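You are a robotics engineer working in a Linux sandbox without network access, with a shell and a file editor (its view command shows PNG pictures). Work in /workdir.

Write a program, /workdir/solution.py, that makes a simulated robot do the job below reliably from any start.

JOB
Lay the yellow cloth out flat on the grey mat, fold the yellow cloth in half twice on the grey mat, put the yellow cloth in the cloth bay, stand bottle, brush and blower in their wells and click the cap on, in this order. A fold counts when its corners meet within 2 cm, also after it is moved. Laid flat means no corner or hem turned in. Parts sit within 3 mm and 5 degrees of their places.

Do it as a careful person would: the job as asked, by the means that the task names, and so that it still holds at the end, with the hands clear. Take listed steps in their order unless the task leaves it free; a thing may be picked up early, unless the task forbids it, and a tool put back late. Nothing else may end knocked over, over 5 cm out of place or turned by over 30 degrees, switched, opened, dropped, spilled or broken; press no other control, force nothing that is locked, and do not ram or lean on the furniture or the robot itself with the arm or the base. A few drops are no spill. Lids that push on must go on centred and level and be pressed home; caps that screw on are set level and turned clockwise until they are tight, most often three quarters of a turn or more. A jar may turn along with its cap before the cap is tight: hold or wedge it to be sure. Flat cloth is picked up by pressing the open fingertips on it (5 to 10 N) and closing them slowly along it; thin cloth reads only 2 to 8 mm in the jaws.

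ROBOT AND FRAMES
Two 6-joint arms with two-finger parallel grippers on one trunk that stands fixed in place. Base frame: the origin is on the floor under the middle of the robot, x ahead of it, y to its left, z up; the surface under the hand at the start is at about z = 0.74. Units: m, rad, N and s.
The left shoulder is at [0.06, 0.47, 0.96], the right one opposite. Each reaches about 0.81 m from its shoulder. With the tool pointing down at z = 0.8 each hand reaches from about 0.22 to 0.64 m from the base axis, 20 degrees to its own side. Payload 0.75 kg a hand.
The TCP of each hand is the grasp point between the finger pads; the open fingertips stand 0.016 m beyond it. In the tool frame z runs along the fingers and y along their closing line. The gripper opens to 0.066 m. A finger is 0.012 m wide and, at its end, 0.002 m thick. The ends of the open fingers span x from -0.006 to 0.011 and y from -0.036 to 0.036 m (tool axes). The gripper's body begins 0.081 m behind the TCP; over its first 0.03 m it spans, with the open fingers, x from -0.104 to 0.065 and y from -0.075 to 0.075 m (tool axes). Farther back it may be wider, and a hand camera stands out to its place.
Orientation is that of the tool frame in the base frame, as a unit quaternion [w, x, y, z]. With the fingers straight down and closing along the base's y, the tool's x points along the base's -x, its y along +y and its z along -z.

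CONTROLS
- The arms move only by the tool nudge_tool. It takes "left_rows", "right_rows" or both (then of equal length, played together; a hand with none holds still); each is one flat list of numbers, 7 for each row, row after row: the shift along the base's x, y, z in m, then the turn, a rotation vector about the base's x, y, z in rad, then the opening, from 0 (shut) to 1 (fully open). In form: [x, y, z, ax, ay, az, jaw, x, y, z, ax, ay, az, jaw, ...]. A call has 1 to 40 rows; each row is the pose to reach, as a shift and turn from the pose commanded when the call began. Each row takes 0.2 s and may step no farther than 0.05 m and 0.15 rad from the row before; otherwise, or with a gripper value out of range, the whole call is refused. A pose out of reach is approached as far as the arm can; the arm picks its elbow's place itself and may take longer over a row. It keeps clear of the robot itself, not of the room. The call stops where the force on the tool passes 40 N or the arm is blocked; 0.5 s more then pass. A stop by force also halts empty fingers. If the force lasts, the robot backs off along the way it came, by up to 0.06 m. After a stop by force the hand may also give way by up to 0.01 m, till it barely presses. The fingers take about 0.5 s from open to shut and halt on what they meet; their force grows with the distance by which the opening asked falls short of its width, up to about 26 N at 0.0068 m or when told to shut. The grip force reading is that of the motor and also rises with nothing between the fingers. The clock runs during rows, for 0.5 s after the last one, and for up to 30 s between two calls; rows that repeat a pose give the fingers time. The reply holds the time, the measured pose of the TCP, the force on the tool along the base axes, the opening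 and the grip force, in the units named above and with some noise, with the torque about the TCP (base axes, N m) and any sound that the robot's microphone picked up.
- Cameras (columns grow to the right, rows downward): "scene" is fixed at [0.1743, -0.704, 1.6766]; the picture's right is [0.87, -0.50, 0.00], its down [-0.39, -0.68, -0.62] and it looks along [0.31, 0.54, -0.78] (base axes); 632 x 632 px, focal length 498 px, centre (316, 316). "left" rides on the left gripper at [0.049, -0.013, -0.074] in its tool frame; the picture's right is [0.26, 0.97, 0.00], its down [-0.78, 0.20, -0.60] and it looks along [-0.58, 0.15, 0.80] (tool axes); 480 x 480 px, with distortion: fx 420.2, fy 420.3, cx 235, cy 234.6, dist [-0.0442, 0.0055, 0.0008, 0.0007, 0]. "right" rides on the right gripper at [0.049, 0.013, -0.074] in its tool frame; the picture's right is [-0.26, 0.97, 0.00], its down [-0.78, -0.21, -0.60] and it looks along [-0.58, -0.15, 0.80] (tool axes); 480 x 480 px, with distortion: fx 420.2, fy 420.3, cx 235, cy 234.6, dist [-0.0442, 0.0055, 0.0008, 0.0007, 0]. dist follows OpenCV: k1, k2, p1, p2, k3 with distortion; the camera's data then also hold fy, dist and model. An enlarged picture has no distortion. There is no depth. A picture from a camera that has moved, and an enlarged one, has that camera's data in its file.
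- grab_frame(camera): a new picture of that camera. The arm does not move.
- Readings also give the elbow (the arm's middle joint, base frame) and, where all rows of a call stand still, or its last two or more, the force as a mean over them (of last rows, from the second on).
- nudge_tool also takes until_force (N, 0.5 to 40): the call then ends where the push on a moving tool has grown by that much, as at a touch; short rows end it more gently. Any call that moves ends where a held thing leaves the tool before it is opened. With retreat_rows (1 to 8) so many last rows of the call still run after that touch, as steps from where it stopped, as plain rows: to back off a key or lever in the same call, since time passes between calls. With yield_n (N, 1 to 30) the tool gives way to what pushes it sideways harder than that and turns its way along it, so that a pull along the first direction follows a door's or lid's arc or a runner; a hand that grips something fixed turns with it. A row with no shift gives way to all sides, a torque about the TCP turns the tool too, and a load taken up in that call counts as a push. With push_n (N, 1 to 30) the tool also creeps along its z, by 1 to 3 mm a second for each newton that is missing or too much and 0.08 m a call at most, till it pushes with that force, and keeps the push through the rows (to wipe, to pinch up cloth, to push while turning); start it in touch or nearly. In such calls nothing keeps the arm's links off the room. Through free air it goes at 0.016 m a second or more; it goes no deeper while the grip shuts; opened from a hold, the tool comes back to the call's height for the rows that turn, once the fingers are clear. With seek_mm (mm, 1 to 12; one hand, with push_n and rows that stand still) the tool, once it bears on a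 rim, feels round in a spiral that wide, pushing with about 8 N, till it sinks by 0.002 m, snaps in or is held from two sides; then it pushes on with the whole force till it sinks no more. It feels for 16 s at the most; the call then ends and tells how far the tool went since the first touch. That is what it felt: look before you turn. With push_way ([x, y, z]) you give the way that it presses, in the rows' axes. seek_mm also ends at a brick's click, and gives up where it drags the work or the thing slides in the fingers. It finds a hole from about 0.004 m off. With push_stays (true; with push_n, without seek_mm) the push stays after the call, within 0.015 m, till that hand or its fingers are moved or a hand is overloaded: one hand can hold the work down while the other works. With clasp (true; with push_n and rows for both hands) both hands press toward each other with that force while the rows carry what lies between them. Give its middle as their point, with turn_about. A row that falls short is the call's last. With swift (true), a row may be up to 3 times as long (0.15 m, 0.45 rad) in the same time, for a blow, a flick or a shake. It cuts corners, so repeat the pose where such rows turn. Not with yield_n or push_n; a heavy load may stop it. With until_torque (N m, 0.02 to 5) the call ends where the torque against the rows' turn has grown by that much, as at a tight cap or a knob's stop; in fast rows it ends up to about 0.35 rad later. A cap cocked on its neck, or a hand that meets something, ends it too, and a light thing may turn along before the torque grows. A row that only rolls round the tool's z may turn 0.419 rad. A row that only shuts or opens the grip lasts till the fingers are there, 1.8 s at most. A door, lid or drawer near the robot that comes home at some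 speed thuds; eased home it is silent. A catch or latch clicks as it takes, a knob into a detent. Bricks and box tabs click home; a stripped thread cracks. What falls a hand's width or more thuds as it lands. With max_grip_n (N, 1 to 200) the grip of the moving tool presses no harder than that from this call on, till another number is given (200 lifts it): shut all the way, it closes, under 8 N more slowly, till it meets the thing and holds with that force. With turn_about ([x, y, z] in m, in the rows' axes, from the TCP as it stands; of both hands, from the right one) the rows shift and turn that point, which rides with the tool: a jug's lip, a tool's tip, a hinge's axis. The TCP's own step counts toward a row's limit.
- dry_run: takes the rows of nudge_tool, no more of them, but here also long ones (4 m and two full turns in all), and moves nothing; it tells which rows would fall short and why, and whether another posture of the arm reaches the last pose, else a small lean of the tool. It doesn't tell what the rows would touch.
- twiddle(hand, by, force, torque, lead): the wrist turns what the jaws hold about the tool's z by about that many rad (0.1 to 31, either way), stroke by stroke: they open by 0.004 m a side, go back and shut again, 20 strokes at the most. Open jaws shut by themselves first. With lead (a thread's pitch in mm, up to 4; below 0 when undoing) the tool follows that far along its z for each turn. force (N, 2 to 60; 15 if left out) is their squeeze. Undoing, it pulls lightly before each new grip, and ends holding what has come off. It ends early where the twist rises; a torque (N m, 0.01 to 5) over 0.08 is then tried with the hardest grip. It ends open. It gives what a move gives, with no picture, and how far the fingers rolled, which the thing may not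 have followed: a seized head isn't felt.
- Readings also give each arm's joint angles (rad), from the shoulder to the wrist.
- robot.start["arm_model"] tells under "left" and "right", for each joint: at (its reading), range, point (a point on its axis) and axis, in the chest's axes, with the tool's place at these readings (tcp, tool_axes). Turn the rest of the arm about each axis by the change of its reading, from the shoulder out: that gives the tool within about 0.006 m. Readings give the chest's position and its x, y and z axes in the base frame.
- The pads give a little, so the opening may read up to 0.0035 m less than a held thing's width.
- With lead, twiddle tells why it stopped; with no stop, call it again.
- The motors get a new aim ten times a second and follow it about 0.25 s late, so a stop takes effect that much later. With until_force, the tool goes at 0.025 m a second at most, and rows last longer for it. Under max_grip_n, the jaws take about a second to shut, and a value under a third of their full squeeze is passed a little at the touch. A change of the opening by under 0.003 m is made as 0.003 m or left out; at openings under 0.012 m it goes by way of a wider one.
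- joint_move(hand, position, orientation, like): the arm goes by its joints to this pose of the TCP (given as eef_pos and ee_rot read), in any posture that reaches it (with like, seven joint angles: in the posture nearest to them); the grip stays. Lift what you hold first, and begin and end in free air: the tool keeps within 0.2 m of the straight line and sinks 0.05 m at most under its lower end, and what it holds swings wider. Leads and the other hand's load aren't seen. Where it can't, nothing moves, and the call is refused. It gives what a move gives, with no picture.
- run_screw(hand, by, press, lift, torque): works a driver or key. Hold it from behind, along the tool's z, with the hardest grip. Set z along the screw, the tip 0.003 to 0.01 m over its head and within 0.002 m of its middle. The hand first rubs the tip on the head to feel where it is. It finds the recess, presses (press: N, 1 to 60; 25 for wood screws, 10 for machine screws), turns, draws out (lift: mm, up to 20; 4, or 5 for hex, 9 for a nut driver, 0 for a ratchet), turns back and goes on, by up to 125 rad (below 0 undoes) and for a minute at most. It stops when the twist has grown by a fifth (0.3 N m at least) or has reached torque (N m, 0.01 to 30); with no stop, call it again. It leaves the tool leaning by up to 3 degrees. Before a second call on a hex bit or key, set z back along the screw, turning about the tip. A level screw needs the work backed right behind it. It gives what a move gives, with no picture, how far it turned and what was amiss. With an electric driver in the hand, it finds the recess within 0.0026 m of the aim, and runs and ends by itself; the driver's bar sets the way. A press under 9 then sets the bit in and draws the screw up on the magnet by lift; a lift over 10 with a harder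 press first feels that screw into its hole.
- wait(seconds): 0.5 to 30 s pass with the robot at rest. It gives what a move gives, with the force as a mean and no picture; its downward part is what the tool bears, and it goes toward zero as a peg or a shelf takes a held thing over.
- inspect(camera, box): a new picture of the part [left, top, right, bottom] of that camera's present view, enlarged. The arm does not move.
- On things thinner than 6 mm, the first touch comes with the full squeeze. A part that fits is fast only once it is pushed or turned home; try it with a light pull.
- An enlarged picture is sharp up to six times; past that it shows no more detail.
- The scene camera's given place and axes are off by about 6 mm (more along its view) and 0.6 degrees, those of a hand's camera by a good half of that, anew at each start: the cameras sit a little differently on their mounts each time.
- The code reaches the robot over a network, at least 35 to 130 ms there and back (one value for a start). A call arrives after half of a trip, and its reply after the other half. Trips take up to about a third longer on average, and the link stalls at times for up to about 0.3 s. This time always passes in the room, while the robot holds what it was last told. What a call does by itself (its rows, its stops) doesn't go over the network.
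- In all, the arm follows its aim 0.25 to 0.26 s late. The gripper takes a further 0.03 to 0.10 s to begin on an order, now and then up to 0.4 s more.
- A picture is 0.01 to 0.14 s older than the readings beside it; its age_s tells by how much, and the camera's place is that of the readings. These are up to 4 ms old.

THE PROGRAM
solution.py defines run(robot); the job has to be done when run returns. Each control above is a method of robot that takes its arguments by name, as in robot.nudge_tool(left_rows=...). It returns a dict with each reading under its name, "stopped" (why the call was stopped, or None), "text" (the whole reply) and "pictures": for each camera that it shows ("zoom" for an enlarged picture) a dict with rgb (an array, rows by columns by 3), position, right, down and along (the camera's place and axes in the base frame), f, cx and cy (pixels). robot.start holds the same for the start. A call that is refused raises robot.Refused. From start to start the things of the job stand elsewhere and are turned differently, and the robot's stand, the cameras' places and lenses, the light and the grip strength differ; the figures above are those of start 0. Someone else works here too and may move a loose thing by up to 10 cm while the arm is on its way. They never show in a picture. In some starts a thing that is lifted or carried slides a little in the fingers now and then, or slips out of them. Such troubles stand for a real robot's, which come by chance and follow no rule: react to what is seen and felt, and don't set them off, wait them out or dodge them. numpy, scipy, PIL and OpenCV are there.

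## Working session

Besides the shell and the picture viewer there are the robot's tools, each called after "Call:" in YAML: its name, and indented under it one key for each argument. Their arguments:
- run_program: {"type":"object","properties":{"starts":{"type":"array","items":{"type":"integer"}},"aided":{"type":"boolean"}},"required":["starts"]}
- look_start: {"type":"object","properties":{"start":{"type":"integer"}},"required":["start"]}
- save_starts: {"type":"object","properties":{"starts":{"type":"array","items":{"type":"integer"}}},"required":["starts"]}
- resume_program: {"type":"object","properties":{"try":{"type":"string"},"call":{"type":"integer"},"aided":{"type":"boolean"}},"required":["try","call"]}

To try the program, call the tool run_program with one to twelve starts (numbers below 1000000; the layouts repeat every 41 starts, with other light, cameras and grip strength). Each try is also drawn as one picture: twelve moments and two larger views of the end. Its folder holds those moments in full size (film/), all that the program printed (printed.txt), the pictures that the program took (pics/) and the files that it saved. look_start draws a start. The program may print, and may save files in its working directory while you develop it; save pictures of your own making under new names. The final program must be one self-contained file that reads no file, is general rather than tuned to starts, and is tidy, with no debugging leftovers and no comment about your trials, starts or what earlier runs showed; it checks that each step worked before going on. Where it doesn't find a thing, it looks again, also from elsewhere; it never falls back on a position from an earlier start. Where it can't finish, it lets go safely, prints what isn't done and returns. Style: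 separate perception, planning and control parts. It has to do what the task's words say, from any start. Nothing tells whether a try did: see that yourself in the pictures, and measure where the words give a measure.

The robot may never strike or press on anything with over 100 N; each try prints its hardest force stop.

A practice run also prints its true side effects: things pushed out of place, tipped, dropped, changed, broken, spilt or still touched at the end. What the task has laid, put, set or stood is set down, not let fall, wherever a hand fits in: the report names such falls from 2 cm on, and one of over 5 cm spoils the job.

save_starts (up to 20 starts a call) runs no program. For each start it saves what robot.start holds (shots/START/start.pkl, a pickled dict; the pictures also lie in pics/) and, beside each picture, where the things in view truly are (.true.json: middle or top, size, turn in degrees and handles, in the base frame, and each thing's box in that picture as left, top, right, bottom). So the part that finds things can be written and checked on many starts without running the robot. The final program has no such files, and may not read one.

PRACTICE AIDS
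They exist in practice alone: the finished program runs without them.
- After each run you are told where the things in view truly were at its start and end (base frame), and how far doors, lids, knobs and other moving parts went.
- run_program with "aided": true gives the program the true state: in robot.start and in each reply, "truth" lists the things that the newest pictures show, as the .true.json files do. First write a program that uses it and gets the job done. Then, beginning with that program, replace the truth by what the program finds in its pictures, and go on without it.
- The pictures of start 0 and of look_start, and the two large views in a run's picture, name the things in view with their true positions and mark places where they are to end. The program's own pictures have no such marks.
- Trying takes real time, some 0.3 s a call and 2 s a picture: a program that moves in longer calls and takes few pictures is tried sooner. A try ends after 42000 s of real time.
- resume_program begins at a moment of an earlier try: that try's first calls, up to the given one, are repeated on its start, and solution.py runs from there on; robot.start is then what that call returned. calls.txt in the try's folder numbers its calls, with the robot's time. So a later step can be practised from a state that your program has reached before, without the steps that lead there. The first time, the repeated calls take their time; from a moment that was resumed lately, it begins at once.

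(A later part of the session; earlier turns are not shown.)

```bash
cd /workdir; cat src/l_plan_cloth.py
```

```text
# ======================================================================================================
# Planning: holding and laying the cloth
# ======================================================================================================
LEANS = np.array([LEVEL] + [size * heading(k * np.pi / 6) for size in np.arange(0.08, 1.15, 0.08) for k in range(12)])


class Hold:
    """Where the fingertips are, the bearing that the hand faces, and the level vector that its fingers lean to."""

    def __init__(self, tip, facing, lean=LEVEL):
        self.tip, self.facing, self.lean = np.asarray(tip, float), facing, lean
        turn = rot_exp(np.cross(lean, UP)) @ tool_turn(facing)
        self.pose = Pose(self.tip - turn @ TIP, turn)

    @staticmethod
    def of(hand, pose):
        level = at_height(pose.r[:, 2], 0)
        lean = unit(level) * np.arctan2(norm(level), -pose.r[2, 2])
        home = bearing(pose.p - SHOULDER[hand])
        facing = bearing(-rot_exp(np.cross(UP, lean)) @ pose.r[:, 0])
        return Hold(pose(TIP), home + wrap(facing - home), lean)

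    def at(self, tip, lean=None):
        return Hold(tip, self.facing, self.lean if lean is None else lean)

    def towards(self, other, t):
        return Hold(*(a + t * (b - a) for a, b in zip((self.tip, self.facing, self.lean), (other.tip, other.facing, other.lean))))


def plan_pinch(room, hand, point, facing, slop=0.0, turn=0.0, joints=None, both_ways=True):
    """A hold with both fingertips level at the point, and its cost; None if there is none.

    The hand faces `facing` or its opposite within `slop`, and must be able to turn by `turn` afterwards."""
    home, options = bearing(point - SHOULDER[hand]), []
    for flip in (0, np.pi) if both_ways else (0,):
        for off in 0.15 * np.arange(-int(slop / 0.15), int(slop / 0.15) + 1):
            roll = wrap(facing + flip + off - home)
            twist = 0.12 * (abs(roll) + abs(roll + turn)) + 2 * max(0, abs(roll) - 2.2, abs(roll + turn) - 2.2)
            options += [(2 * abs(off) + abs(tilt) + twist, home + roll, tilt) for tilt in np.arange(-0.6, 0.85, 0.1)]
    for cost, facing, tilt in sorted(options):
        hold = Hold(point, facing, tilt * heading(facing))
        if all(room.admits(hand, pose, 0.045, 0.008, joints) is not None for pose in (hold.pose, hover_over(hold))):
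            return hold, cost
    return None


def hover_over(hold):
    return hold.pose.shifted(-0.05 * hold.pose.r[:, 2])


def plan_tip_pinch(room, hand, tip, turn=0.0, joints=None):
    """Pinch a tip from its two sides: a ridge that runs out to a corner does not curl it."""
    return plan_pinch(room, hand, tip.point - tip.depth * tip.out, bearing(tip.out), 0.95, turn, joints)


def plan_fold_pinches(room, points, turn, flips=(0, np.pi)):
    """Holds at two points that close across the line between them, leaned apart as far as the arms need."""
    inward = {hand: SIDE[hand] * unit(points["left"] - points["right"]) for hand in HANDS}
    options = {hand: [] for hand in HANDS}
    for hand, point in points.items():
        home = bearing(point - SHOULDER[hand])
        for roll in (wrap(bearing(inward[hand]) + flip - home) for flip in flips):
            twist = 0.12 * (abs(roll) + abs(roll + turn)) + 2 * max(0, abs(roll) - 2.4, abs(roll + turn) - 2.2)
            for lean in np.arange(-0.2, 0.95, 0.1):
                hold = Hold(point, home + roll, lean * inward[hand])
                ends = [room.admits(hand, pose, 0.04, 0.008) for pose in (hold.pose, hover_over(hold))]
                if all(q is not None for q in ends):
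                    options[hand].append((twist + (2 if hand == "left" else 1) * (abs(lean) + lean ** 2), hold, ends[0]))
    for left, right in sorted(product(*options.values()), key=lambda pair: pair[0][0] + pair[1][0]):
        if room.arms_apart({"left": left[2], "right": right[2]}) >= ARM_GAP + 0.015:
            return {"left": left[1], "right": right[1]}
    raise Failed("the cloth is out of reach")


def clear_hold(room, hand, hold, last=LEVEL, joints=None):
    """The hold, leaned no more than reach and clearance need; with the added lean and the joint readings."""
    for extra in LEANS[np.argsort(norm(LEANS) + 0.5 * norm(LEANS - last))]:
        leaned = hold.at(hold.tip, hold.lean + extra)
        q = room.admits(hand, leaned.pose, 0.022, 0.008, joints)
        if q is not None:
            return leaned, extra, q
    raise Failed(f"the {hand} hand cannot hold the cloth there")


def blend(first, last, t):
    """Holds on the way between two stages; two hands swing round their middle."""
    holds = {hand: first[hand].towards(hold, t) for hand, hold in last.items()}
    if len(holds) == 1:
        return holds
    a, b, now = (at_height(stage["left"].tip - stage["right"].tip, 0) for stage in (first, last, holds))
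    line = heading(bearing(a) + t * wrap(bearing(b) - bearing(a))) * ((1 - t) * norm(a) + t * norm(b))
    return {hand: hold.at(hold.tip - SIDE[hand] * (line - now) / 2) for hand, hold in holds.items()}


def plan_carry(room, joints, stages):
    """Poses that take the hands from their joint readings through stages of holds."""
    last = {hand: Hold.of(hand, room.calibration.arm[hand].tool(joints[hand])) for hand in stages[0]}
    poses, extras = {hand: [] for hand in last}, {hand: LEVEL for hand in last}
    for stage in stages:
        steps = 1 + int(max(max(norm(hold.tip - last[hand].tip) / 0.04, abs(hold.facing - last[hand].facing) / 0.25)
                            for hand, hold in stage.items()))
        for t in np.arange(1, steps + 1) / steps:
            holds = blend(last, stage, t)
            middle = np.mean([hold.tip for hold in holds.values()], 0)
            for apart in np.arange(0, 0.9, 0.12):
                found = {hand: clear_hold(room, hand, hold.at(hold.tip, hold.lean + apart * unit(at_height(middle - hold.tip, 0))),
                                          extras[hand], joints if len(holds) == 1 else None) for hand, hold in holds.items()}
                if len(holds) == 1 or room.arms_apart({hand: found[hand][2] for hand in HANDS}) >= ARM_GAP:
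                    break
            for hand, (hold, extras[hand], _) in found.items():
                poses[hand].append(hold.pose)
        last = stage
    return poses


def lay_stages(ends, way, length, travel, trail, fullness=1.6):
    """Stages that lay cloth, hanging `length` below the fingertips, along `way` and keep it taut meanwhile.

    Towards the end the fingers lean back at the cloth by `trail`."""
    angles = np.linspace(0, np.pi / 2, 9)
    curve = [(0.0, 1 + 0.03 / length)] + [(0.06 + 0.94 * np.sin(a) ** (2 / fullness), abs(np.cos(a)) ** (2 / fullness)) for a in angles]
    return [{hand: end.at(end.tip - travel * (1 - along) * way + high * length * UP, end.lean - trail * max(0, 1 - high) * way)
             for hand, end in ends.items()} for along, high in curve]


def can_hold(room, holds):
    try:
        return all(clear_hold(room, hand, hold) for hand, hold in holds.items())
    except Failed:
        return False


def edge_turn(tips):
    """The turn that brings the edge between the hands' tips across the robot."""
    return wrap(np.pi / 2 - bearing(tips["left"].point - tips["right"].point))


def freshness(tip, worn, turned=False):
    """Corners that were just held are pleated, or folded if the cloth was turned over, and better left to hang."""
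    return 1.0 if all(norm(tip.point - point) > 0.06 for point in worn) else 0.3 if turned else 0.75 if tip.square else 0.45


def edge_candidates(outline, worn, turned):
    """Pairs of tips, each with how likely they end one edge of the cloth and are good to hold."""
    pairs = []
    for a, b in permutations(outline.tips, 2):
        edge, span = outline.between(a, b), norm(b.point - a.point)
        if (0.23 if outline.area < 0.45 * CLOTH_SIDE ** 2 else 0.17) < span < 0.345 and len(edge) * outline.CELL < 1.5 * span:
            bulge = np.abs((edge - a.point) @ np.cross(unit(b.point - a.point), UP)).max()
            ends = np.prod([tip.score * (1 + 0.3 * tip.square) * freshness(tip, worn, turned) for tip in (a, b)])
            pairs.append((ends * np.clip((span - 0.05) / 0.24, 0, 1) * np.exp(-(bulge / 0.055) ** 2), a, b))
    return [pair for pair in pairs if pair[0] > 0.07]


def first_corner(room, outline, worn):
    """The hand and the tip to draw a heap out by. Of an untouched heap, the tip that sticks out most at its near side."""
    options = []
    for tip, hand in product(outline.tips, HANDS):
        plan = plan_tip_pinch(room, hand, tip)
        if plan and worn:
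            options.append((tip.score * freshness(tip, worn) * np.exp(-0.3 * plan[1]) * (1.3 if hand == "right" else 1), hand, tip))
        elif plan:
            sticks_out = (tip.point - outline.centre) @ heading(2.8)
            options.append((np.sqrt(tip.score) * np.exp(sticks_out / 0.04) * (1.3 if hand == "left" else 1), hand, tip))
    if not options:
        raise Failed("no corner of the cloth is in reach")
    return max(options, key=lambda option: option[0])[1:]


def second_corner(room, outline, held, joints, hung):
    """The tip for the left hand, while the right holds cloth that trails from it; or None.

    The end of the near hem is preferred. Once the cloth has hung, its farthest point is a corner for certain."""
    held, options = at_height(held, TABLE), []
    farthest = outline.tip_near(outline.points[norm(outline.points - held).argmax()])
    for tip in outline.tips + [farthest] if hung else [outline.tip_towards(heading(2.65))]:
        apart = norm(tip.point - held)
        plan = apart > 0.13 and plan_tip_pinch(room, "left", tip, 0.0, joints)
        if plan:
            worth = np.sqrt(tip.score) * np.exp(-(max(0, apart - 0.27) / 0.06) ** 2) * np.interp((tip.point - held)[0], [0.04, 0.12], [1, 0.35])
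            options.append(((max(worth, 0.55) if tip is farthest or not hung else worth) * np.exp(-0.3 * plan[1]), tip))
    return max((option for option in options if option[0] > 0.03), key=lambda option: option[0], default=(0, None))[1]


def apex_candidates(outline, ends):
    """With two opposite corners lying at `ends`: each of them with the point that lies farthest off their line."""
    offsets = (outline.points - ends[0]) @ np.cross(unit(ends[1] - ends[0]), UP)
    ends = [outline.tip_near(end) for end in ends]
    apexes = [outline.tip_near(outline.points[k]) for k in (offsets.argmin(), offsets.argmax()) if abs(offsets[k]) > 0.06]
    return [(abs(offsets[apex.index]) * (0.5 + apex.score) * (0.5 + end.score), apex, end)
            for apex in apexes for end in ends if 0.15 < norm(apex.point - end.point) < 0.345]


def leads_ahead(left, right, centre):
    """Whether the edge between two points is the cloth's far one, once it is turned across the robot."""
    return np.cross(left - right, centre - right)[2] > 0


def choose_pair(room, candidates, centre):
    """The best of the pairs of tips that the hands can take, by hand; or None. A near edge gives the longer lays."""
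    best = (0.0, None)
    for quality, a, b in sorted(candidates, key=lambda pair: -pair[0]):
        for tips in ({"left": a, "right": b}, {"left": b, "right": a}):
            turn = edge_turn(tips)
            worth = quality * (0.62 if leads_ahead(tips["left"].point, tips["right"].point, centre) else 1)
            if abs(turn) < 2.0 and worth > best[0]:
                plans = [plan_tip_pinch(room, hand, tip, turn) for hand, tip in tips.items()]
                if None not in plans and room.arms_apart({hand: room.calibration.arm[hand].joints(plan[0].pose)
                                                          for hand, plan in zip(tips, plans)}) > ARM_GAP:
                    value = worth * np.exp(-0.12 * (abs(turn) + plans[0][1] + plans[1][1]))
                    best = max(best, (value, tips), key=lambda option: option[0])
    return best[1]


def side_candidates(outline, square, worn, turned):
    """The ends of each side of a cloth that lies about square, with how good they are to hold."""
    tips = [outline.tip_near(outline.points[norm(outline.points - corner).argmin()]) for corner in square.corners]
    worth = [np.exp(-norm(tip.point - corner) / 0.035) * freshness(tip, worn, turned) for tip, corner in zip(tips, square.corners)]
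    return [(worth[k - 1] * worth[k], tips[k - 1], tips[k]) for k in range(4)]


def plan_stroke(room, hand, start, end, leaning=LEVEL):
    """Holds for the shut fingertips at both ends of a stroke, leaned about as asked; or None."""
    home = bearing(start - SHOULDER[hand])
    facing = home + wrap(bearing(end - start) + np.pi / 2 - home, np.pi)
    for lean in leaning + LEANS[norm(LEANS + leaning) < 0.9]:
        first, last = Hold(start, facing, lean), Hold(end, facing, lean)
        if all(room.admits(hand, pose, 0.0, 0.005) is not None for hold in (last, first) for pose in (hold.pose, hover_over(hold))):
            return first, last
    return None


def plan_pin(room, hand, points, leaning):
    """A hold for the shut fingertips to keep the cloth down with, at the first of the points in reach; or None."""
    strokes = (plan_stroke(room, hand, point, point + 1e-4 * LEFTWARD, leaning) for point in points)
    return next((stroke[0] for stroke in strokes if stroke), None)


def stroke_start(outline, square, corner):
    """Where a fingertip has a firm hold on the cloth beside a corner."""
    return outline.points[norm(outline.points - square.corners[corner]).argmin()] - 0.028 * square.outward(16 * corner)


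def plan_drag(room, outline, square, middle):
    """Strokes beside the two leading corners that draw the cloth ahead or back, until it lies squared up at `middle`."""
    mat, way, strokes = room.calibration.mat, np.sign((middle - square.pose.p)[0]), {}
    for hand, corner in zip(HANDS, (2, 1) if way > 0 else (3, 0)):
        start = stroke_start(outline, square, corner)
        end = middle + mat.r @ ([way * CLOTH_SIDE / 2, -SIDE[hand] * (CLOTH_SIDE / 2 + 0.001), 0] + square.pose.r.T @ (start - square.corners[corner]))
        options = (plan_stroke(room, hand, start - inset * AHEAD, end - inset * AHEAD) for inset in way * np.arange(0, 0.06, 0.006))
        strokes[hand] = next((stroke for stroke in options if stroke), None)
    if None in strokes.values():
        raise Failed("the cloth's corners are out of reach")
    return strokes


def plan_sweep(room, square, place):
    """A hand and its stroke from the cloth out over a corner, and a hold for the other hand to keep the cloth down with."""
    corner, out = square.rim[place], square.outward(place)
    start = corner - np.clip(2 * square.lack[place] + 0.03, 0.068, 0.15) * out
    hand, other = HANDS if corner[1] > square.pose.p[1] else HANDS[::-1]
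    for short in (0.004, 0.014):
        stroke = plan_stroke(room, hand, start, corner - short * out, 0.35 * out)
        for behind in np.arange(0.1, 0.25, 0.03) if stroke else ():
            pin = plan_pin(room, other, [start - behind * out], 0.3 * SIDE[hand] * -LEFTWARD)
            if pin and room.arms_apart({name: room.calibration.arm[name].joints(hold.pose)
                                        for name, hold in ((hand, stroke[0]), (other, pin))}) > ARM_GAP:
                return hand, stroke, {other: pin}
    raise Failed("the cloth's corners are out of reach")


def plan_unskew(room, outline, square, skew):
    """Strokes that draw two opposite corners apart, so far as to take this much skew out of the cloth."""
    length, strokes = CLOTH_SIDE * abs(skew) / np.sqrt(8), {}
    for hand, corner in zip(HANDS, (3, 1) if skew > 0 else (2, 0)):
        start, out = stroke_start(outline, square, corner), square.outward(16 * corner)
        options = (plan_stroke(room, hand, start - inset * AHEAD, start + length * out - inset * AHEAD) for inset in np.arange(0, 0.08, 0.008))
        strokes[hand] = next((stroke for stroke in options if stroke), None)
    if None in strokes.values():
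        raise Failed("the cloth's corners are out of reach")
    return strokes


class Clamp:
    """A hand that comes from the side, for a grip on the cloth's two faces.

    The fingers lean by `lean` to the bearing `azimuth`; with `roll` at a quarter turn, one is over the other."""

    def __init__(self, tip, azimuth, lean, roll):
        self.tip, self.azimuth, self.lean, self.roll = tip, azimuth, lean, roll
        self.pose = Hold(tip, azimuth + roll, lean * heading(azimuth)).pose

    @staticmethod
    def of(hand, pose):
        hold = Hold.of(hand, pose)
        return Clamp(hold.tip, bearing(hold.lean), norm(hold.lean), wrap(hold.facing - bearing(hold.lean)))


class Scoop:
    """The way of a clamp's lower fingertip in under an edge, near the end of a strip that runs along `way`."""

    def __init__(self, edge, inward, way, opening, depth, lean=0.8, slant=0.15):
        self.edge, self.inward, self.way, self.opening, self.depth = edge, inward, way, opening, depth
        self.lean, self.slant, self.along = lean, slant, np.cos(slant) * inward - np.sin(slant) * way

    def pose(self, depth, height):
        """With the lower fingertip so far inside the edge, and so high over the table."""
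        upper = np.cos(self.lean) * self.along + np.sin(self.lean) * UP
        tip = at_height(self.edge + depth * self.inward, TABLE + height) + (self.opening / 2 + 0.002) * upper
        return Clamp(tip, bearing(self.along), self.lean, np.sign(np.cross(self.inward, self.way)[2]) * np.pi / 2).pose

    @property
    def hover(self):
        return self.pose(-0.025, 0.035)


def plan_scoop(room, hand, *place):
    """The scoop with the first lean and slant that the arm can make."""
    for slant, lean in product((0.15, 0.0, 0.3, -0.15, -0.3), (0.8, 0.7)):
        scoop = Scoop(*place, lean, slant)
        if all(room.admits(hand, pose, scoop.opening, 0.0) is not None
               for pose in (scoop.pose(-0.016, 0.003), scoop.pose(scoop.depth, 0.003), scoop.hover)):
            return scoop
    raise Failed("the cloth's edge is out of reach")


def plan_lean_over(room, hand, tip, scoop):
    """The pose of a clamp like that of a scoop, with its fingertips at a point; leaned as far as the arm can."""
    for lean, slant in product((0.8, 0.7, 0.6), (0.0, 0.15, -0.15, 0.3, -0.3)):
        pose = Clamp(tip, bearing(np.cos(slant) * scoop.inward - np.sin(slant) * scoop.way), lean,
                     np.sign(np.cross(scoop.inward, scoop.way)[2]) * np.pi / 2).pose
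        if room.admits(hand, pose, 0.004, 0.0) is not None:
            return pose
    raise Failed("the cloth's edge is out of reach")


def flip_poses(first, last, count=16):
    """Poses on a high arc from one clamp to another, rolling over on the way."""
    poses = []
    for t in np.arange(1, count + 1) / count:
        cosine, sine = np.cos(np.pi * t), abs(np.sin(np.pi * t))
        along, high = 0.5 - 0.5 * np.sign(cosine) * abs(cosine) ** 1.54, sine ** 1.54
        rolled = 0.5 + 0.5 * np.sign(2 * t - 1) * abs(2 * t - 1) ** 1.3
        poses.append(Clamp(first.tip + along * (last.tip - first.tip) + (0.5 * high * norm(last.tip - first.tip) + 0.006 * sine) * UP,
                           first.azimuth + along * wrap(last.azimuth - first.azimuth),
                           first.lean + t * (last.lean - first.lean) + 0.3 * high, first.roll + rolled * (last.roll - first.roll)).pose)
    return poses


def plan_flip(room, hand, q, tip, scoop):
    """Poses that take a clamp from the joint readings q to `tip` and turn it over, as fully as the arm can; or None."""
    arm = room.calibration.arm[hand]
    first = Clamp.of(hand, arm.tool(q))
    options = product(np.arange(-0.1, 0.75, 0.1), (0.75, 0.85, 0.95, 1.05), np.arange(0, 0.75, 0.1))
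    for slant, lean, short in sorted(options, key=lambda how: abs(how[0] - scoop.slant) + 0.5 * abs(how[1] - 0.85) + 0.8 * how[2]):
        last = Clamp(tip, bearing(np.cos(slant) * scoop.inward + np.sin(slant) * scoop.way), lean,
                     first.roll + np.sign(first.roll) * (np.pi - short))
        end = arm.joints(last.pose)
        if end is None or abs(end[5]) > 2.85 or arm.joints(last.pose.shifted(0.015 * unit(at_height(tip - SHOULDER[hand], 0)))) is None:
            continue
        if room.clearance(hand, end, 0.02) > 0.003:
            poses = flip_poses(first, last)
            path = straight_path(arm, q, poses)
            if path is not None and min(room.clearance(hand, step, 0.003) for step in path[::2]) > 0:
                return poses
    return None


def plan_flips(room, joints, scoops, goal):
    """Poses that turn both clamps over, the left one to a goal; and how far the strip must first be drawn back for that."""
    arms, way, across = room.calibration.arm, scoops["right"].way, scoops["right"].inward
    tools = {hand: arms[hand].tool(joints[hand]) for hand in HANDS}
    line = tools["right"](TIP) - tools["left"](TIP)
    tips = {"left": at_height(goal, TABLE + 0.014),
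            "right": at_height(goal + (line @ across + 0.002) * across - (line @ way) * way, TABLE + 0.022)}
    for back in np.arange(0, 0.04, 0.012):
        starts = {hand: arms[hand].joints(tools[hand].shifted(-back * way), joints[hand]) for hand in HANDS}
        flips = {hand: q is not None and plan_flip(room, hand, q, tips[hand] - back * way, scoops[hand]) for hand, q in starts.items()}
        if all(flips.values()):
            return back, flips
    raise Failed("the strip's far end is out of reach")


def plan_edge_pinch(room, hand, edge, inward, opening):
    """A hold with one fingertip on the table before a thick edge, and the other on top of the cloth."""
    home = bearing(edge - SHOULDER[hand])
    facing = home + wrap(bearing(inward) + np.pi / 2 - home, np.pi)
    for tilt in sorted(np.arange(-0.5, 0.7, 0.1), key=abs):
        hold = Hold(edge + (opening / 2 - 0.008) * inward + 0.003 * UP, facing, (0.02 + 0.006 / opening) * inward + tilt * heading(facing))
        if all(room.admits(hand, pose, opening, 0.005) is not None for pose in (hold.pose.shifted(0.03 * inward), hover_over(hold), hold.pose)):
            return hold
    raise Failed("the cloth's edge is out of reach")


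def room_ahead(room, ys, gap):
    """How far ahead cloth may come at these places across the robot, with a gap to the leaflet."""
    normal, foot = room.leaflet.r[:, 0], room.leaflet.p
    return min(foot[0] - (gap + (y - foot[1]) * normal[1]) / normal[0] for y in ys)


def cloth_place(room, way):
    """The farthest (way 1) or nearest (-1) place for the flat cloth's middle: on the mat, and where both hands reach."""
    mat = room.calibration.mat
    y = mat.p[1] + np.clip(0.3 * (-0.055 - mat.p[1]), -0.022, 0.022)
    reached = SHOULDER["left"][0] + np.sqrt(0.69 ** 2 - (SHOULDER["left"][1] - y - CLOTH_SIDE / 2 + 0.02) ** 2) + 0.03
    far = min(mat.p[0] + 0.03, max(mat.p[0] - 0.022, reached - CLOTH_SIDE / 2),
              room_ahead(room, y + CLOTH_SIDE / 2 * np.array([1, -1]), 0.018) - CLOTH_SIDE / 2)
    return np.array([max(far, mat.p[0] - 0.029) if way > 0 else mat.p[0] - 0.034, y, TABLE])


def lay_places(room, way):
    """Where the middle between the hands may end a lay along `way`, with the length of their way there; the best first."""
    mat = room.calibration.mat
    if way[0] < 0:
        y, x = cloth_place(room, -1)[1], max(mat.p[0] - 0.185, 0.258)
        return [(np.array([x, y, 0]), min(0.34, room_ahead(room, (y - 0.15, y + 0.15), 0.01) - x))]
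    y = np.clip(-0.04, mat.p[1] - 0.03, mat.p[1] + 0.045)
    return [(np.array([x, y, 0]), x - 0.262) for x in min(0.605, room_ahead(room, (y - 0.15, y + 0.15), 0.04)) - np.arange(0, 0.08, 0.015)]


def draw_goal(room, square, way, length):
    """Where to draw the cloth to; for a draw of this length back towards the robot it may leave the mat."""
    goal = cloth_place(room, way)
    if way < 0:
        goal[0] = max(min(goal[0], square.pose.p[0] - length), goal[0] - 0.028, 0.392)
    return goal


def strip_place(room):
    """Where the middle of the first fold is to lie, for the strip to be on the mat and both its ends in reach."""
    mat = room.calibration.mat
    y = min(-0.125, mat.p[1] + 0.048)
    x = min(0.44, room_ahead(room, (y, y + CLOTH_SIDE / 2), 0.035) - CLOTH_SIDE / 2)
    return np.array([max(x, mat.p[0] - 0.04, 0.405), y, TABLE])


def stow_stages(room, hold):
    """Stages that draw the folded cloth, closed corner first, over the case's wall and turn it square in the bay.

    Its closed edges meet the wall at a slant and ride up on it, and its open edges trail."""
    case = room.case
    start, passed = case.inv()(hold.tip), (max(room.leaflet.p[1] - LEAFLET_HALF, case.p[1] + BAY_HALF), hold.tip[1] + 0.1)
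    far = np.clip(room_ahead(room, passed, 0.125) - case.p[0], 0.02, 0.055)
    way = [(0.45 * start[0] + 0.55 * far, 0.7 * start[1] + 0.042, -0.015, 1.3, 0.8), (far, 0.37 * start[1] + 0.088, -0.005, 1.7, 0.8),
           (far, 0.14, 0.012, 1.6, 0.75), (0.5 * far + 0.025, 0.06, 0.012, 1.5, 0.7), (0.012, 0.001, 0.008, 1.0, 0.6), (-0.051, -0.052, -0.012, 0.8, 0.4)]
    yaw, roll = bearing(case.r[:, 0]), hold.facing - bearing(hold.lean)
    return [{"right": Hold(case([x, y, CASE_TOP + z]), yaw + azimuth + roll, lean * heading(yaw + azimuth))} for x, y, z, azimuth, lean in way]
```

```bash
cd /workdir; sed -n 205,275p src/n_cloth.py; cat src/q_job.py; cat dev/jobs.py; cat dev/runner.py
```

```text
            self.release(0.6)
            self.middle = place + 0.12 * LEFTWARD
            self.pinch_tips({"right": self.outline(["left"], 0.4).tip_near(place - 0.02 * LEFTWARD)})
        for hang in (True,) if self.worn else (False, True):
            self.drag("right", place - (0.17 if hang else 0.07) * LEFTWARD + 0.07 * UP, 0.07, 0.5 * LEFTWARD, hang)
            self.middle = at_height(rig.tip("right") + 0.17 * LEFTWARD, TABLE)
            outline = self.outline(["left"], 0.42)
            tip = second_corner(self.room, outline, rig.tip("right"), rig.joints, hang)
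            if tip is not None:
                self.pinch_tips({"left": tip})
                return outline
        raise Failed("no second corner is in reach")

    def drag(self, hand, goal, lift, lean=LEVEL, hang=False):
        """Lift a held tip and draw it to the goal, where it points to the right. With `hang`, the cloth first hangs from it."""
        hold = self.holds()[hand]
        home = bearing(goal - SHOULDER[hand])
        end = Hold(goal, np.clip(hold.facing + wrap(-np.pi / 2 - hold.facing - self.held[hand]), home - 1.9, home + 1.9), lean)
        if hang:
            self.lay({hand: end}, -LEFTWARD, 0.29, 0.36, 0.0, speed=0.16)
        else:
            ways = [hold.towards(end, t) for t in (0.25, 0.7)]
            self.carry([{hand: way.at(at_height(way.tip, TABLE + lift))} for way in ways] + [{hand: end}])

    def stretch(self, middle, way):
        """Draw the two held corners apart until the cloth between them is taut. Gives their distance."""
        self.carry([self.corner_holds(middle, way, max(0.2, min(self.span(), 0.27)), 0.1)])
        for _ in range(10):
            before = self.span()
            self.rig.grip({"left": 0.0}, 10, push_n=3, push_way=[0, 1, 0])
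            if not all(self.grips(hand) for hand in HANDS):
                raise Failed("the cloth slipped out")
            if self.span() < before + 0.006 or self.span() > 0.35:
                break
        return self.span()

    def spread_once(self, outline, square):
        """Take two corners, let the cloth hang from them, and lay it down again, with each face up in turn.

        What is turned under comes on top when the cloth is turned over, and there it unrolls as it trails."""
        if square is not None:
            candidates = side_candidates(outline, square, self.worn, self.turned)
        elif self.opposite:
            candidates = apex_candidates(outline, self.worn)
        elif not self.worn or Sheet(outline).excess(CLOTH_SIDE, STRIP_WIDTH) < 0.03:
            candidates = []  # an untouched heap, or doubled cloth that would stay so between two hands
        else:
            candidates = edge_candidates(outline, self.worn, self.turned)
        tips, self.opposite = choose_pair(self.room, candidates, outline.centre), False
        if tips is None:
            self.turned = False
            outline = self.take_from_heap(outline)
        else:
            self.pinch_tips(tips, edge_turn(tips))
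        out = AHEAD if leads_ahead(self.rig.tip("left"), self.rig.tip("right"), outline.centre) else -AHEAD
        middle = cloth_place(self.room, -1)
        span = 0.305 - sum(0.014 if tip.square else 0.022 for tip in (tips or {}).values())
        if square is None or tips is None or self.span() < span - 0.02:
            span = self.stretch(np.array([middle[0], -0.02, 0]), out) - 0.008
            if span > 0.33:
                self.carry([self.corner_holds(np.array([middle[0], -0.02, 0]) + 0.04 * out, out, span, 0.012)])
                self.worn, self.opposite = [self.rig.tip(hand) - 0.015 * SIDE[hand] * LEFTWARD for hand in HANDS], True
                self.turned = False
                self.release(0.6)
                return
        self.turned = not self.turned
        way = -out if self.turned else out
        for end, travel in lay_places(self.room, way):
            ends = self.corner_holds(end, out, span - 0.006, 0.016 if self.turned else 0.006)
            if can_hold(self.room, ends):
                break
# ======================================================================================================
# The job
# ======================================================================================================
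class Job:
    """The steps in their order. Each begins with a look at what the one before has left."""
    CLOTH_TIME = 1500  # s; after that the cloth is given up
    REFOLD_TIME = 1000  # s; after that a doubtful fold is let stand

    def __init__(self, robot):
        self.rig = Rig(robot)
        self.cloth = self.parts = None
        self.stage = 0  # of the cloth: 0 not folded, 1 folded once, 2 folded twice, 3 brought to the bay
        self.doubts = []
        self.undone = ["lay the cloth flat, fold it twice and put it in the bay"] + [
            f"stand the {name} in its well" for name in WELLS] + ["click the cap on"]

    def check_fold(self, outline, deep, what):
        """Fails unless the cloth has the outline of an even fold; late in the job, a fair one will do."""
        excess = Sheet(outline).excess(deep, STRIP_WIDTH)
        if excess > (0.018 if self.rig.clock < self.REFOLD_TIME else 0.06):
            self.stage = 0
            raise Failed(f"{what} is uneven")
        self.doubts += [f"{what} may be uneven"] * bool(excess > 0.018)

    def advance_cloth(self):
        """The cloth's next step. Gives whether it is seen folded in the bay."""
        cloth, room = self.cloth, self.rig.room
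        if self.stage == 0:
            self.doubts = []
            cloth.fold_first(cloth.spread(self.CLOTH_TIME))
        elif self.stage == 1:
            outline = cloth.outline(distance=0.38)
            self.check_fold(outline, CLOTH_SIDE - 0.003, "the first fold")
            cloth.fold_second(outline)
        elif self.stage == 2:
            self.parts.find_case()
            outline = cloth.outline(distance=0.3)
            self.check_fold(outline, STRIP_WIDTH + 0.002, "the second fold")
            cloth.stow(outline)
        else:
            self.parts.find_case()
            outline = cloth.outline(["right"], 0.3, BAY_FLOOR + 0.004)
            reach = np.abs(room.case.inv()(outline.points[outline.known])[:, :2]).max()
            if reach < BAY_HALF + 0.006 and Sheet(outline).excess(STRIP_WIDTH + 0.002, STRIP_WIDTH) < 0.03:
                return True
            self.stage = 0
            cloth.take_back(outline)
            raise Failed("it did not lie well in the bay")
        self.stage += 1
        return False

    def pack_cloth(self):
        """A step that fails is tried again; cloth that is not as that step needs it is spread anew."""
        failures = 0
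        while True:
            try:
                if self.advance_cloth():
                    break
                failures = 0
            except Failed as trouble:
                print("the cloth:", trouble)
                self.cloth.put_down()
                failures += 1
                if self.rig.clock > self.CLOTH_TIME or failures > 8:
                    raise
                self.stage = self.stage if failures < 4 else 0
        self.rig.room.bay_filled = True

    def do(self):
        self.parts = PartWork(self.rig, survey(self.rig))
        self.cloth = ClothWork(self.rig)
        self.parts.clear_the_way()
        self.pack_cloth()
        self.undone.pop(0)
        for name in PROFILES:
            self.parts.seat(name)
            self.undone.pop(0)

    def stand_clear(self):
        """Set down what is still held, and take the hands away."""
        for step in ([self.cloth.put_down, lambda: self.rig.rest(*HANDS)] if self.cloth else []):
            try:
                step()
            except (Failed, self.rig.robot.Refused) as trouble:
                print("standing clear:", trouble)


def run(robot):
    job = Job(robot)
    try:
        job.do()
    except (Failed, robot.Refused) as trouble:
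        print("Stopped:", trouble)
    job.stand_clear()
    print("; ".join(["Not done: " + ", ".join(job.undone) if job.undone else "Done"] + job.doubts))
class TimeUp(BaseException): pass
def setup():
    global w
    robot.rig=rig; watch_parts(d)
    w=d.work=ClothWork(rig); watch_cloth(d)
    w.lax=True; w.v={}
    def after(q,r,a): d.p('   true corners',[tuple(r3(np.array(corner_truth(q,p)))) for p in (0,16,32,48)])
    d.wrap(Square,'faults',after)
    def ears(w,r,q):
        d.events.append(dict(kind='ears',n=d.n,rim=q.rim,lack=q.lack,C=d.cloth()[0],angles=w.angles))
        d.p('   ears',r,[' '.join('%s%s'%(c[0],'-' if a is None else round(np.degrees(a))) for p,c,a in w.angles if p==k) for k in (0,16,32,48)])
    d.wrap(ClothWork,'turned_in',ears)
    def spread0(w,*a): d.stage='spread'; d.t_spread=d.clock
    d.wrap(ClothWork,'spread',lambda w,o,*a:d.P('FLAT after %d'%(d.clock-d.t_spread),d.cloth()[1],*true_shape(d.cloth()[0]),d.n),spread0)
    def f1(w,o): d.stage='f1'; d.C0=d.cloth()[0]
    def f1b(w,r,o): K=d.cloth()[0]; o=np.argsort(K[:,0]); d.far,d.near=[p[np.argsort(d.C0[p,0])] for p in (o[2:],o[:2])]
    d.wrap(ClothWork,'fold_first',f1b,f1)
    def f2(w,o): d.stage='f2'; d.sh=sh=Sheet(o); d.K0=d.cloth()[0]; d.R=np.array([sh.ahead,sh.across,UP]).T
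    d.wrap(ClothWork,'fold_second',None,f2)
    def show(what):
        K=d.cloth()[0]; m=K[d.far].mean(0)*[1,1,0]+[0,0,TABLE]; d.p(what,'far',r3((K[d.far]-m)@d.R),'near',r3((K[d.near]-m)@d.R),'near-tip',r3((K[d.near]-rig.tip('left'))@d.R),[rig.opening[h] for h in HANDS])
    plain=lib.far_corner
    def far(view,guess,*a):
        c=plain(view,guess,*a); K=d.cloth()[0]; d.p('meet: miss',None if c is None else r3(((c-guess)@d.R)[:2]),'true',r3(((K[d.far].mean(0)-guess)@d.R)[:2]),'near-far',r3((K[d.near].mean(0)-K[d.far].mean(0))@d.R),'z',r3(rig.tip('left')[2]-TABLE)); return c
    lib.far_corner=far
    def down(w,*a): rig.look('left'); show('down')
    d.wrap(ClothWork,'let_out',lambda w,r,*a:(rig.look('left'),show('out')),down)
    def clamped(w,r,strip):
        rig.look('left'); K=d.cloth()[0]; d.p('clamped: depth',r3(r.depth),'moved',r3((K-d.K0)[d.near]@d.R),'near-tip',r3((K[d.near]-rig.tip('left'))@d.R),rig.opening['left'])
    d.wrap(ClothWork,'clamp_corner',clamped)
    def check(job,o,deep,what):
        sh=Sheet(o); K=d.cloth()[0]; R=np.array([sh.ahead,sh.across,UP]).T; info=('sheet',r3(sh.sides),r3(sh.ragged),'excess',r3(sh.excess(deep,STRIP_WIDTH)),d.n)
        d.events.append(dict(kind='fold',stage=job.stage,n=d.n,points=o.points,known=o.known,C=K,far=d.far,near=d.near))
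        if job.stage==1: d.P('F1 far/near',*[r3((K[p[1]]-K[p[0]])@R) for p in (d.far,d.near)],*info)
        else:
            d.P('F2 max',max(misses(K)),'near-far',r3((K[d.near].mean(0)-K[d.far].mean(0))@R),*info); d.zoom(o.centre,.13)
            for v in w.views: rig.magnify(v,sh.corners[2])
    d.wrap(Job,'check_fold',None,check)
    strict=Job.check_fold
    def lax(job,o,deep,what):
        try: strict(job,o,deep,what)
        except Failed as e:
            d.P('REJECTED',what)
            if not w.lax or Sheet(o).excess(deep,STRIP_WIDTH)>.05: raise
            job.stage=1 if 'first' in what else 2
    Job.check_fold=lax
    def st(w,o): d.stage='st'; d.K0=d.cloth()[0]
    d.wrap(ClothWork,'stow',None,st)
    d.wrap(ClothWork,'clamp_square',lambda w,r,sq:(rig.look('right'),d.p('clamped square',rig.opening['right'],'moved',r3((d.cloth()[0]-d.K0)[np.r_[d.far,d.near]]))))
    whole=ClothWork.carry
    def layers(what):
        d.zoom(at_height(rig.tip('right')+.09*LEFTWARD,.76),.17)
        inv=rig.room.case.inv(); K=inv(d.cloth()[0])[np.r_[d.far,d.near]]; K=K[[0,1,3,2]] if False else K; T=inv(rig.tip('right')); r=unit(at_height(K[0]-T,0)); R=np.array([r,np.cross(UP,r),UP]).T
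        d.p('LAYERS',what,'tip',r3(T-TABLE*UP),'diag %.2f'%bearing(r),r3(norm((K[0]-T)[:2])),'z',r3(K[0,2]-TABLE),r3((K[1:]-K[0])@R),max(misses(K)))
    d.layers=layers
    def pieces(w,stages,speed=.14):
        if d.stage!='st' or speed!=.08: return whole(w,stages,speed)
        layers('start')
        for k,s in enumerate(stages):
            if k>1: whole(w,[blend(w.holds(),s,.5)],speed); layers(k-.5)
            whole(w,[s],speed); layers(k)
    ClothWork.carry=pieces
    d.wrap(ClothWork,'stow',lambda w,r,o:layers('released'),lambda w,o:layers('before'))
    def bay(w,o,hands=HANDS,distance=.46,z=0):
        if z>BAY_FLOOR:
            K=d.cloth()[0]; P=rig.room.case.inv()(o.points[o.known])[:,:2]; d.P('BAY max',max(misses(K)),r3(rig.room.case.inv()(K).mean(0)),'outline',r3(P.min(0)),r3(P.max(0)),'excess',r3(Sheet(o).excess(.155,.153)),d.n)
    d.wrap(ClothWork,'outline',bay)
    d.wrap(ClothWork,'put_down',None,lambda w:d.p('FAILED',d.stage,sys.exc_info()[1],sys.exc_info()[2] and [x.name for x in traceback.extract_tb(sys.exc_info()[2])[1:] if 'devrun' not in x.filename][-4:]))
    def seat(pw,n): d.stage='parts'
    d.wrap(PartWork,'seat',None,seat)
def corner_truth(q,place):
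    C=d.cloth()[0]; c=C[norm(C-q.rim[place]).argmin()]; return c[2]-TABLE,norm((c-q.rim[place])[:2])
def begin(limit):
    global pw,job
    def watch(rig,*a,**k):
        if d.clock>limit: raise TimeUp
    d.wrap(Rig,'send',None,watch)
    dev_start(d,rig,False); setup(); job=Job(robot); job.rig=rig
    job.parts=pw=PartWork(rig,d.views); job.cloth=w
def full():
    try:
        try:
            os.environ.get('MOCK') or pw.clear_the_way(); d.p('cleared')
            job.pack_cloth()
            rig.sight({'right':rig.room.case([.13,0,.78])},.3); d.zoom(rig.room.case([0,0,.75]),.14)
            for n in PROFILES: pw.seat(n)
            d.P('DONE',job.doubts)
        except Failed as e: d.P('STOPPED',e)
        job.stand_clear()
    except TimeUp: d.P('TIME UP',d.stage)
def resume(run):
    """from the twice folded cloth of an earlier try"""
    global o,sq,case,R
    dev_resume(d,rig,run); setup(); D=load_dev(run); e=[e for e in D['events'] if e['kind']=='fold' and e['stage']==2][0]
    d.far,d.near=e['far'],e['near']; o=Outline.__new__(Outline); o.points,o.known,o.centre=e['points'],e['known'],e['points'].mean(0); sq=Sheet(o)
    rig.room.pushed_case=case=rig.room.case; d.stage='stow'; d.K0=d.cloth()[0]
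def resume_spread(run):
    dev_resume(d,rig,run); setup(); d.stage='spread'; w.middle=at_height(d.cloth()[0].mean(0),TABLE)
def see():
    global o,q
    o=w.outline(); q=Square(o); f=q.faults(.008); c=w.turned_in(q)
    d.P('lack',r3(q.lack[::16]),'z,T',[tuple(r3(np.array(corner_truth(q,p)))) for p in (0,16,32,48)],'curls',c,d.cloth()[1],'skew %.1f'%np.degrees(q.skew)); return f
def stack(what,zoom=None,cams=()):
    if zoom is not None: d.zoom(zoom,.17)
    for c in cams: rig.look(c)
    K=rig.room.case.inv()(d.cloth()[0])[np.r_[d.far,d.near]]-[0,0,TABLE]; d.P(what,max(misses(K)),r3(K),'tip',r3(rig.room.case.inv()(rig.tip('right'))-[0,0,TABLE]),rig.opening['right'],d.cloth()[1])
def result():
    o=w.outline(['right'],.3,BAY_FLOOR+.004); stack('END',case([0,0,TABLE]))
def watch_seek(off=0.):
    plain=lib.seat_of; d.off=np.zeros(3)
    def shifted(room,name): s=plain(room,name); o=d.off; d.off=np.zeros(3); return Part(name,s.pose.shifted(o))
    lib.seat_of=shifted
    def sink0(w,n,p): d.off=off*heading(rng.uniform(0,6.3))*rng.uniform(.7,1.3); d.p('SINK',n,r3(d.off)); d.sunk=n
    d.wrap(PartWork,'sink',None,sink0)
    def rel(): return (np.round(((rig.tool('right')@pw.held).p-plain(rig.room,d.sunk).pose.p)*1e4)/10).tolist()
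    def g0(rig,*a,**k):
        if 'seek_mm' in k: d.t0s=d.clock; d.at=rel()
    def g1(rig,r,*a,**k):
        if 'seek_mm' in k: d.P('SEEK',d.sunk,d.at,'->',rel(),'%.0fs'%(d.clock-d.t0s)); d.p([l for l in rig.reply['text'].split('\n') if not l.startswith(('left_','right_','clock','chest'))])
    d.wrap(Rig,'grip',g1,g0)
def parts_only():
    try:
        try:
            for n in PROFILES: pw.seat(n)
            d.P('DONE')
        except Failed as e: d.P('STOPPED',e)
        job.stand_clear()
    except TimeUp: d.P('TIME UP',d.stage)
import sys; sys.path.insert(0,'/workdir/dev')
from devrun import *
def run(robot):
    seed=seed_of(); name=None
    for f in sorted(glob.glob(f'/workdir/queue/{seed}_*.py')):
        try: os.rename(f,f+'.taken'); name=f; break
        except OSError: pass
    code=open(name+'.taken').read() if name else open('/workdir/queue/all.py').read()
    open('job.py','w').write(code); print(name,time.strftime('%X'))
    d=Log(robot); rig=Rig(robot); G=dict(globals(),d=d,rig=rig,robot=robot,seed=seed,rng=np.random.default_rng(seed))
    try: exec(compile(open('/workdir/dev/jobs.py').read(),'jobs.py','exec'),G); exec(compile(code,'job.py','exec'),G)
    except Exception as e:
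        d.P('ERR',[(f.filename.split("/")[-1],f.lineno) for f in traceback.extract_tb(sys.exc_info()[2])[1:] if 'devrun' not in f.filename],repr(e))
    finally: d.save()
```

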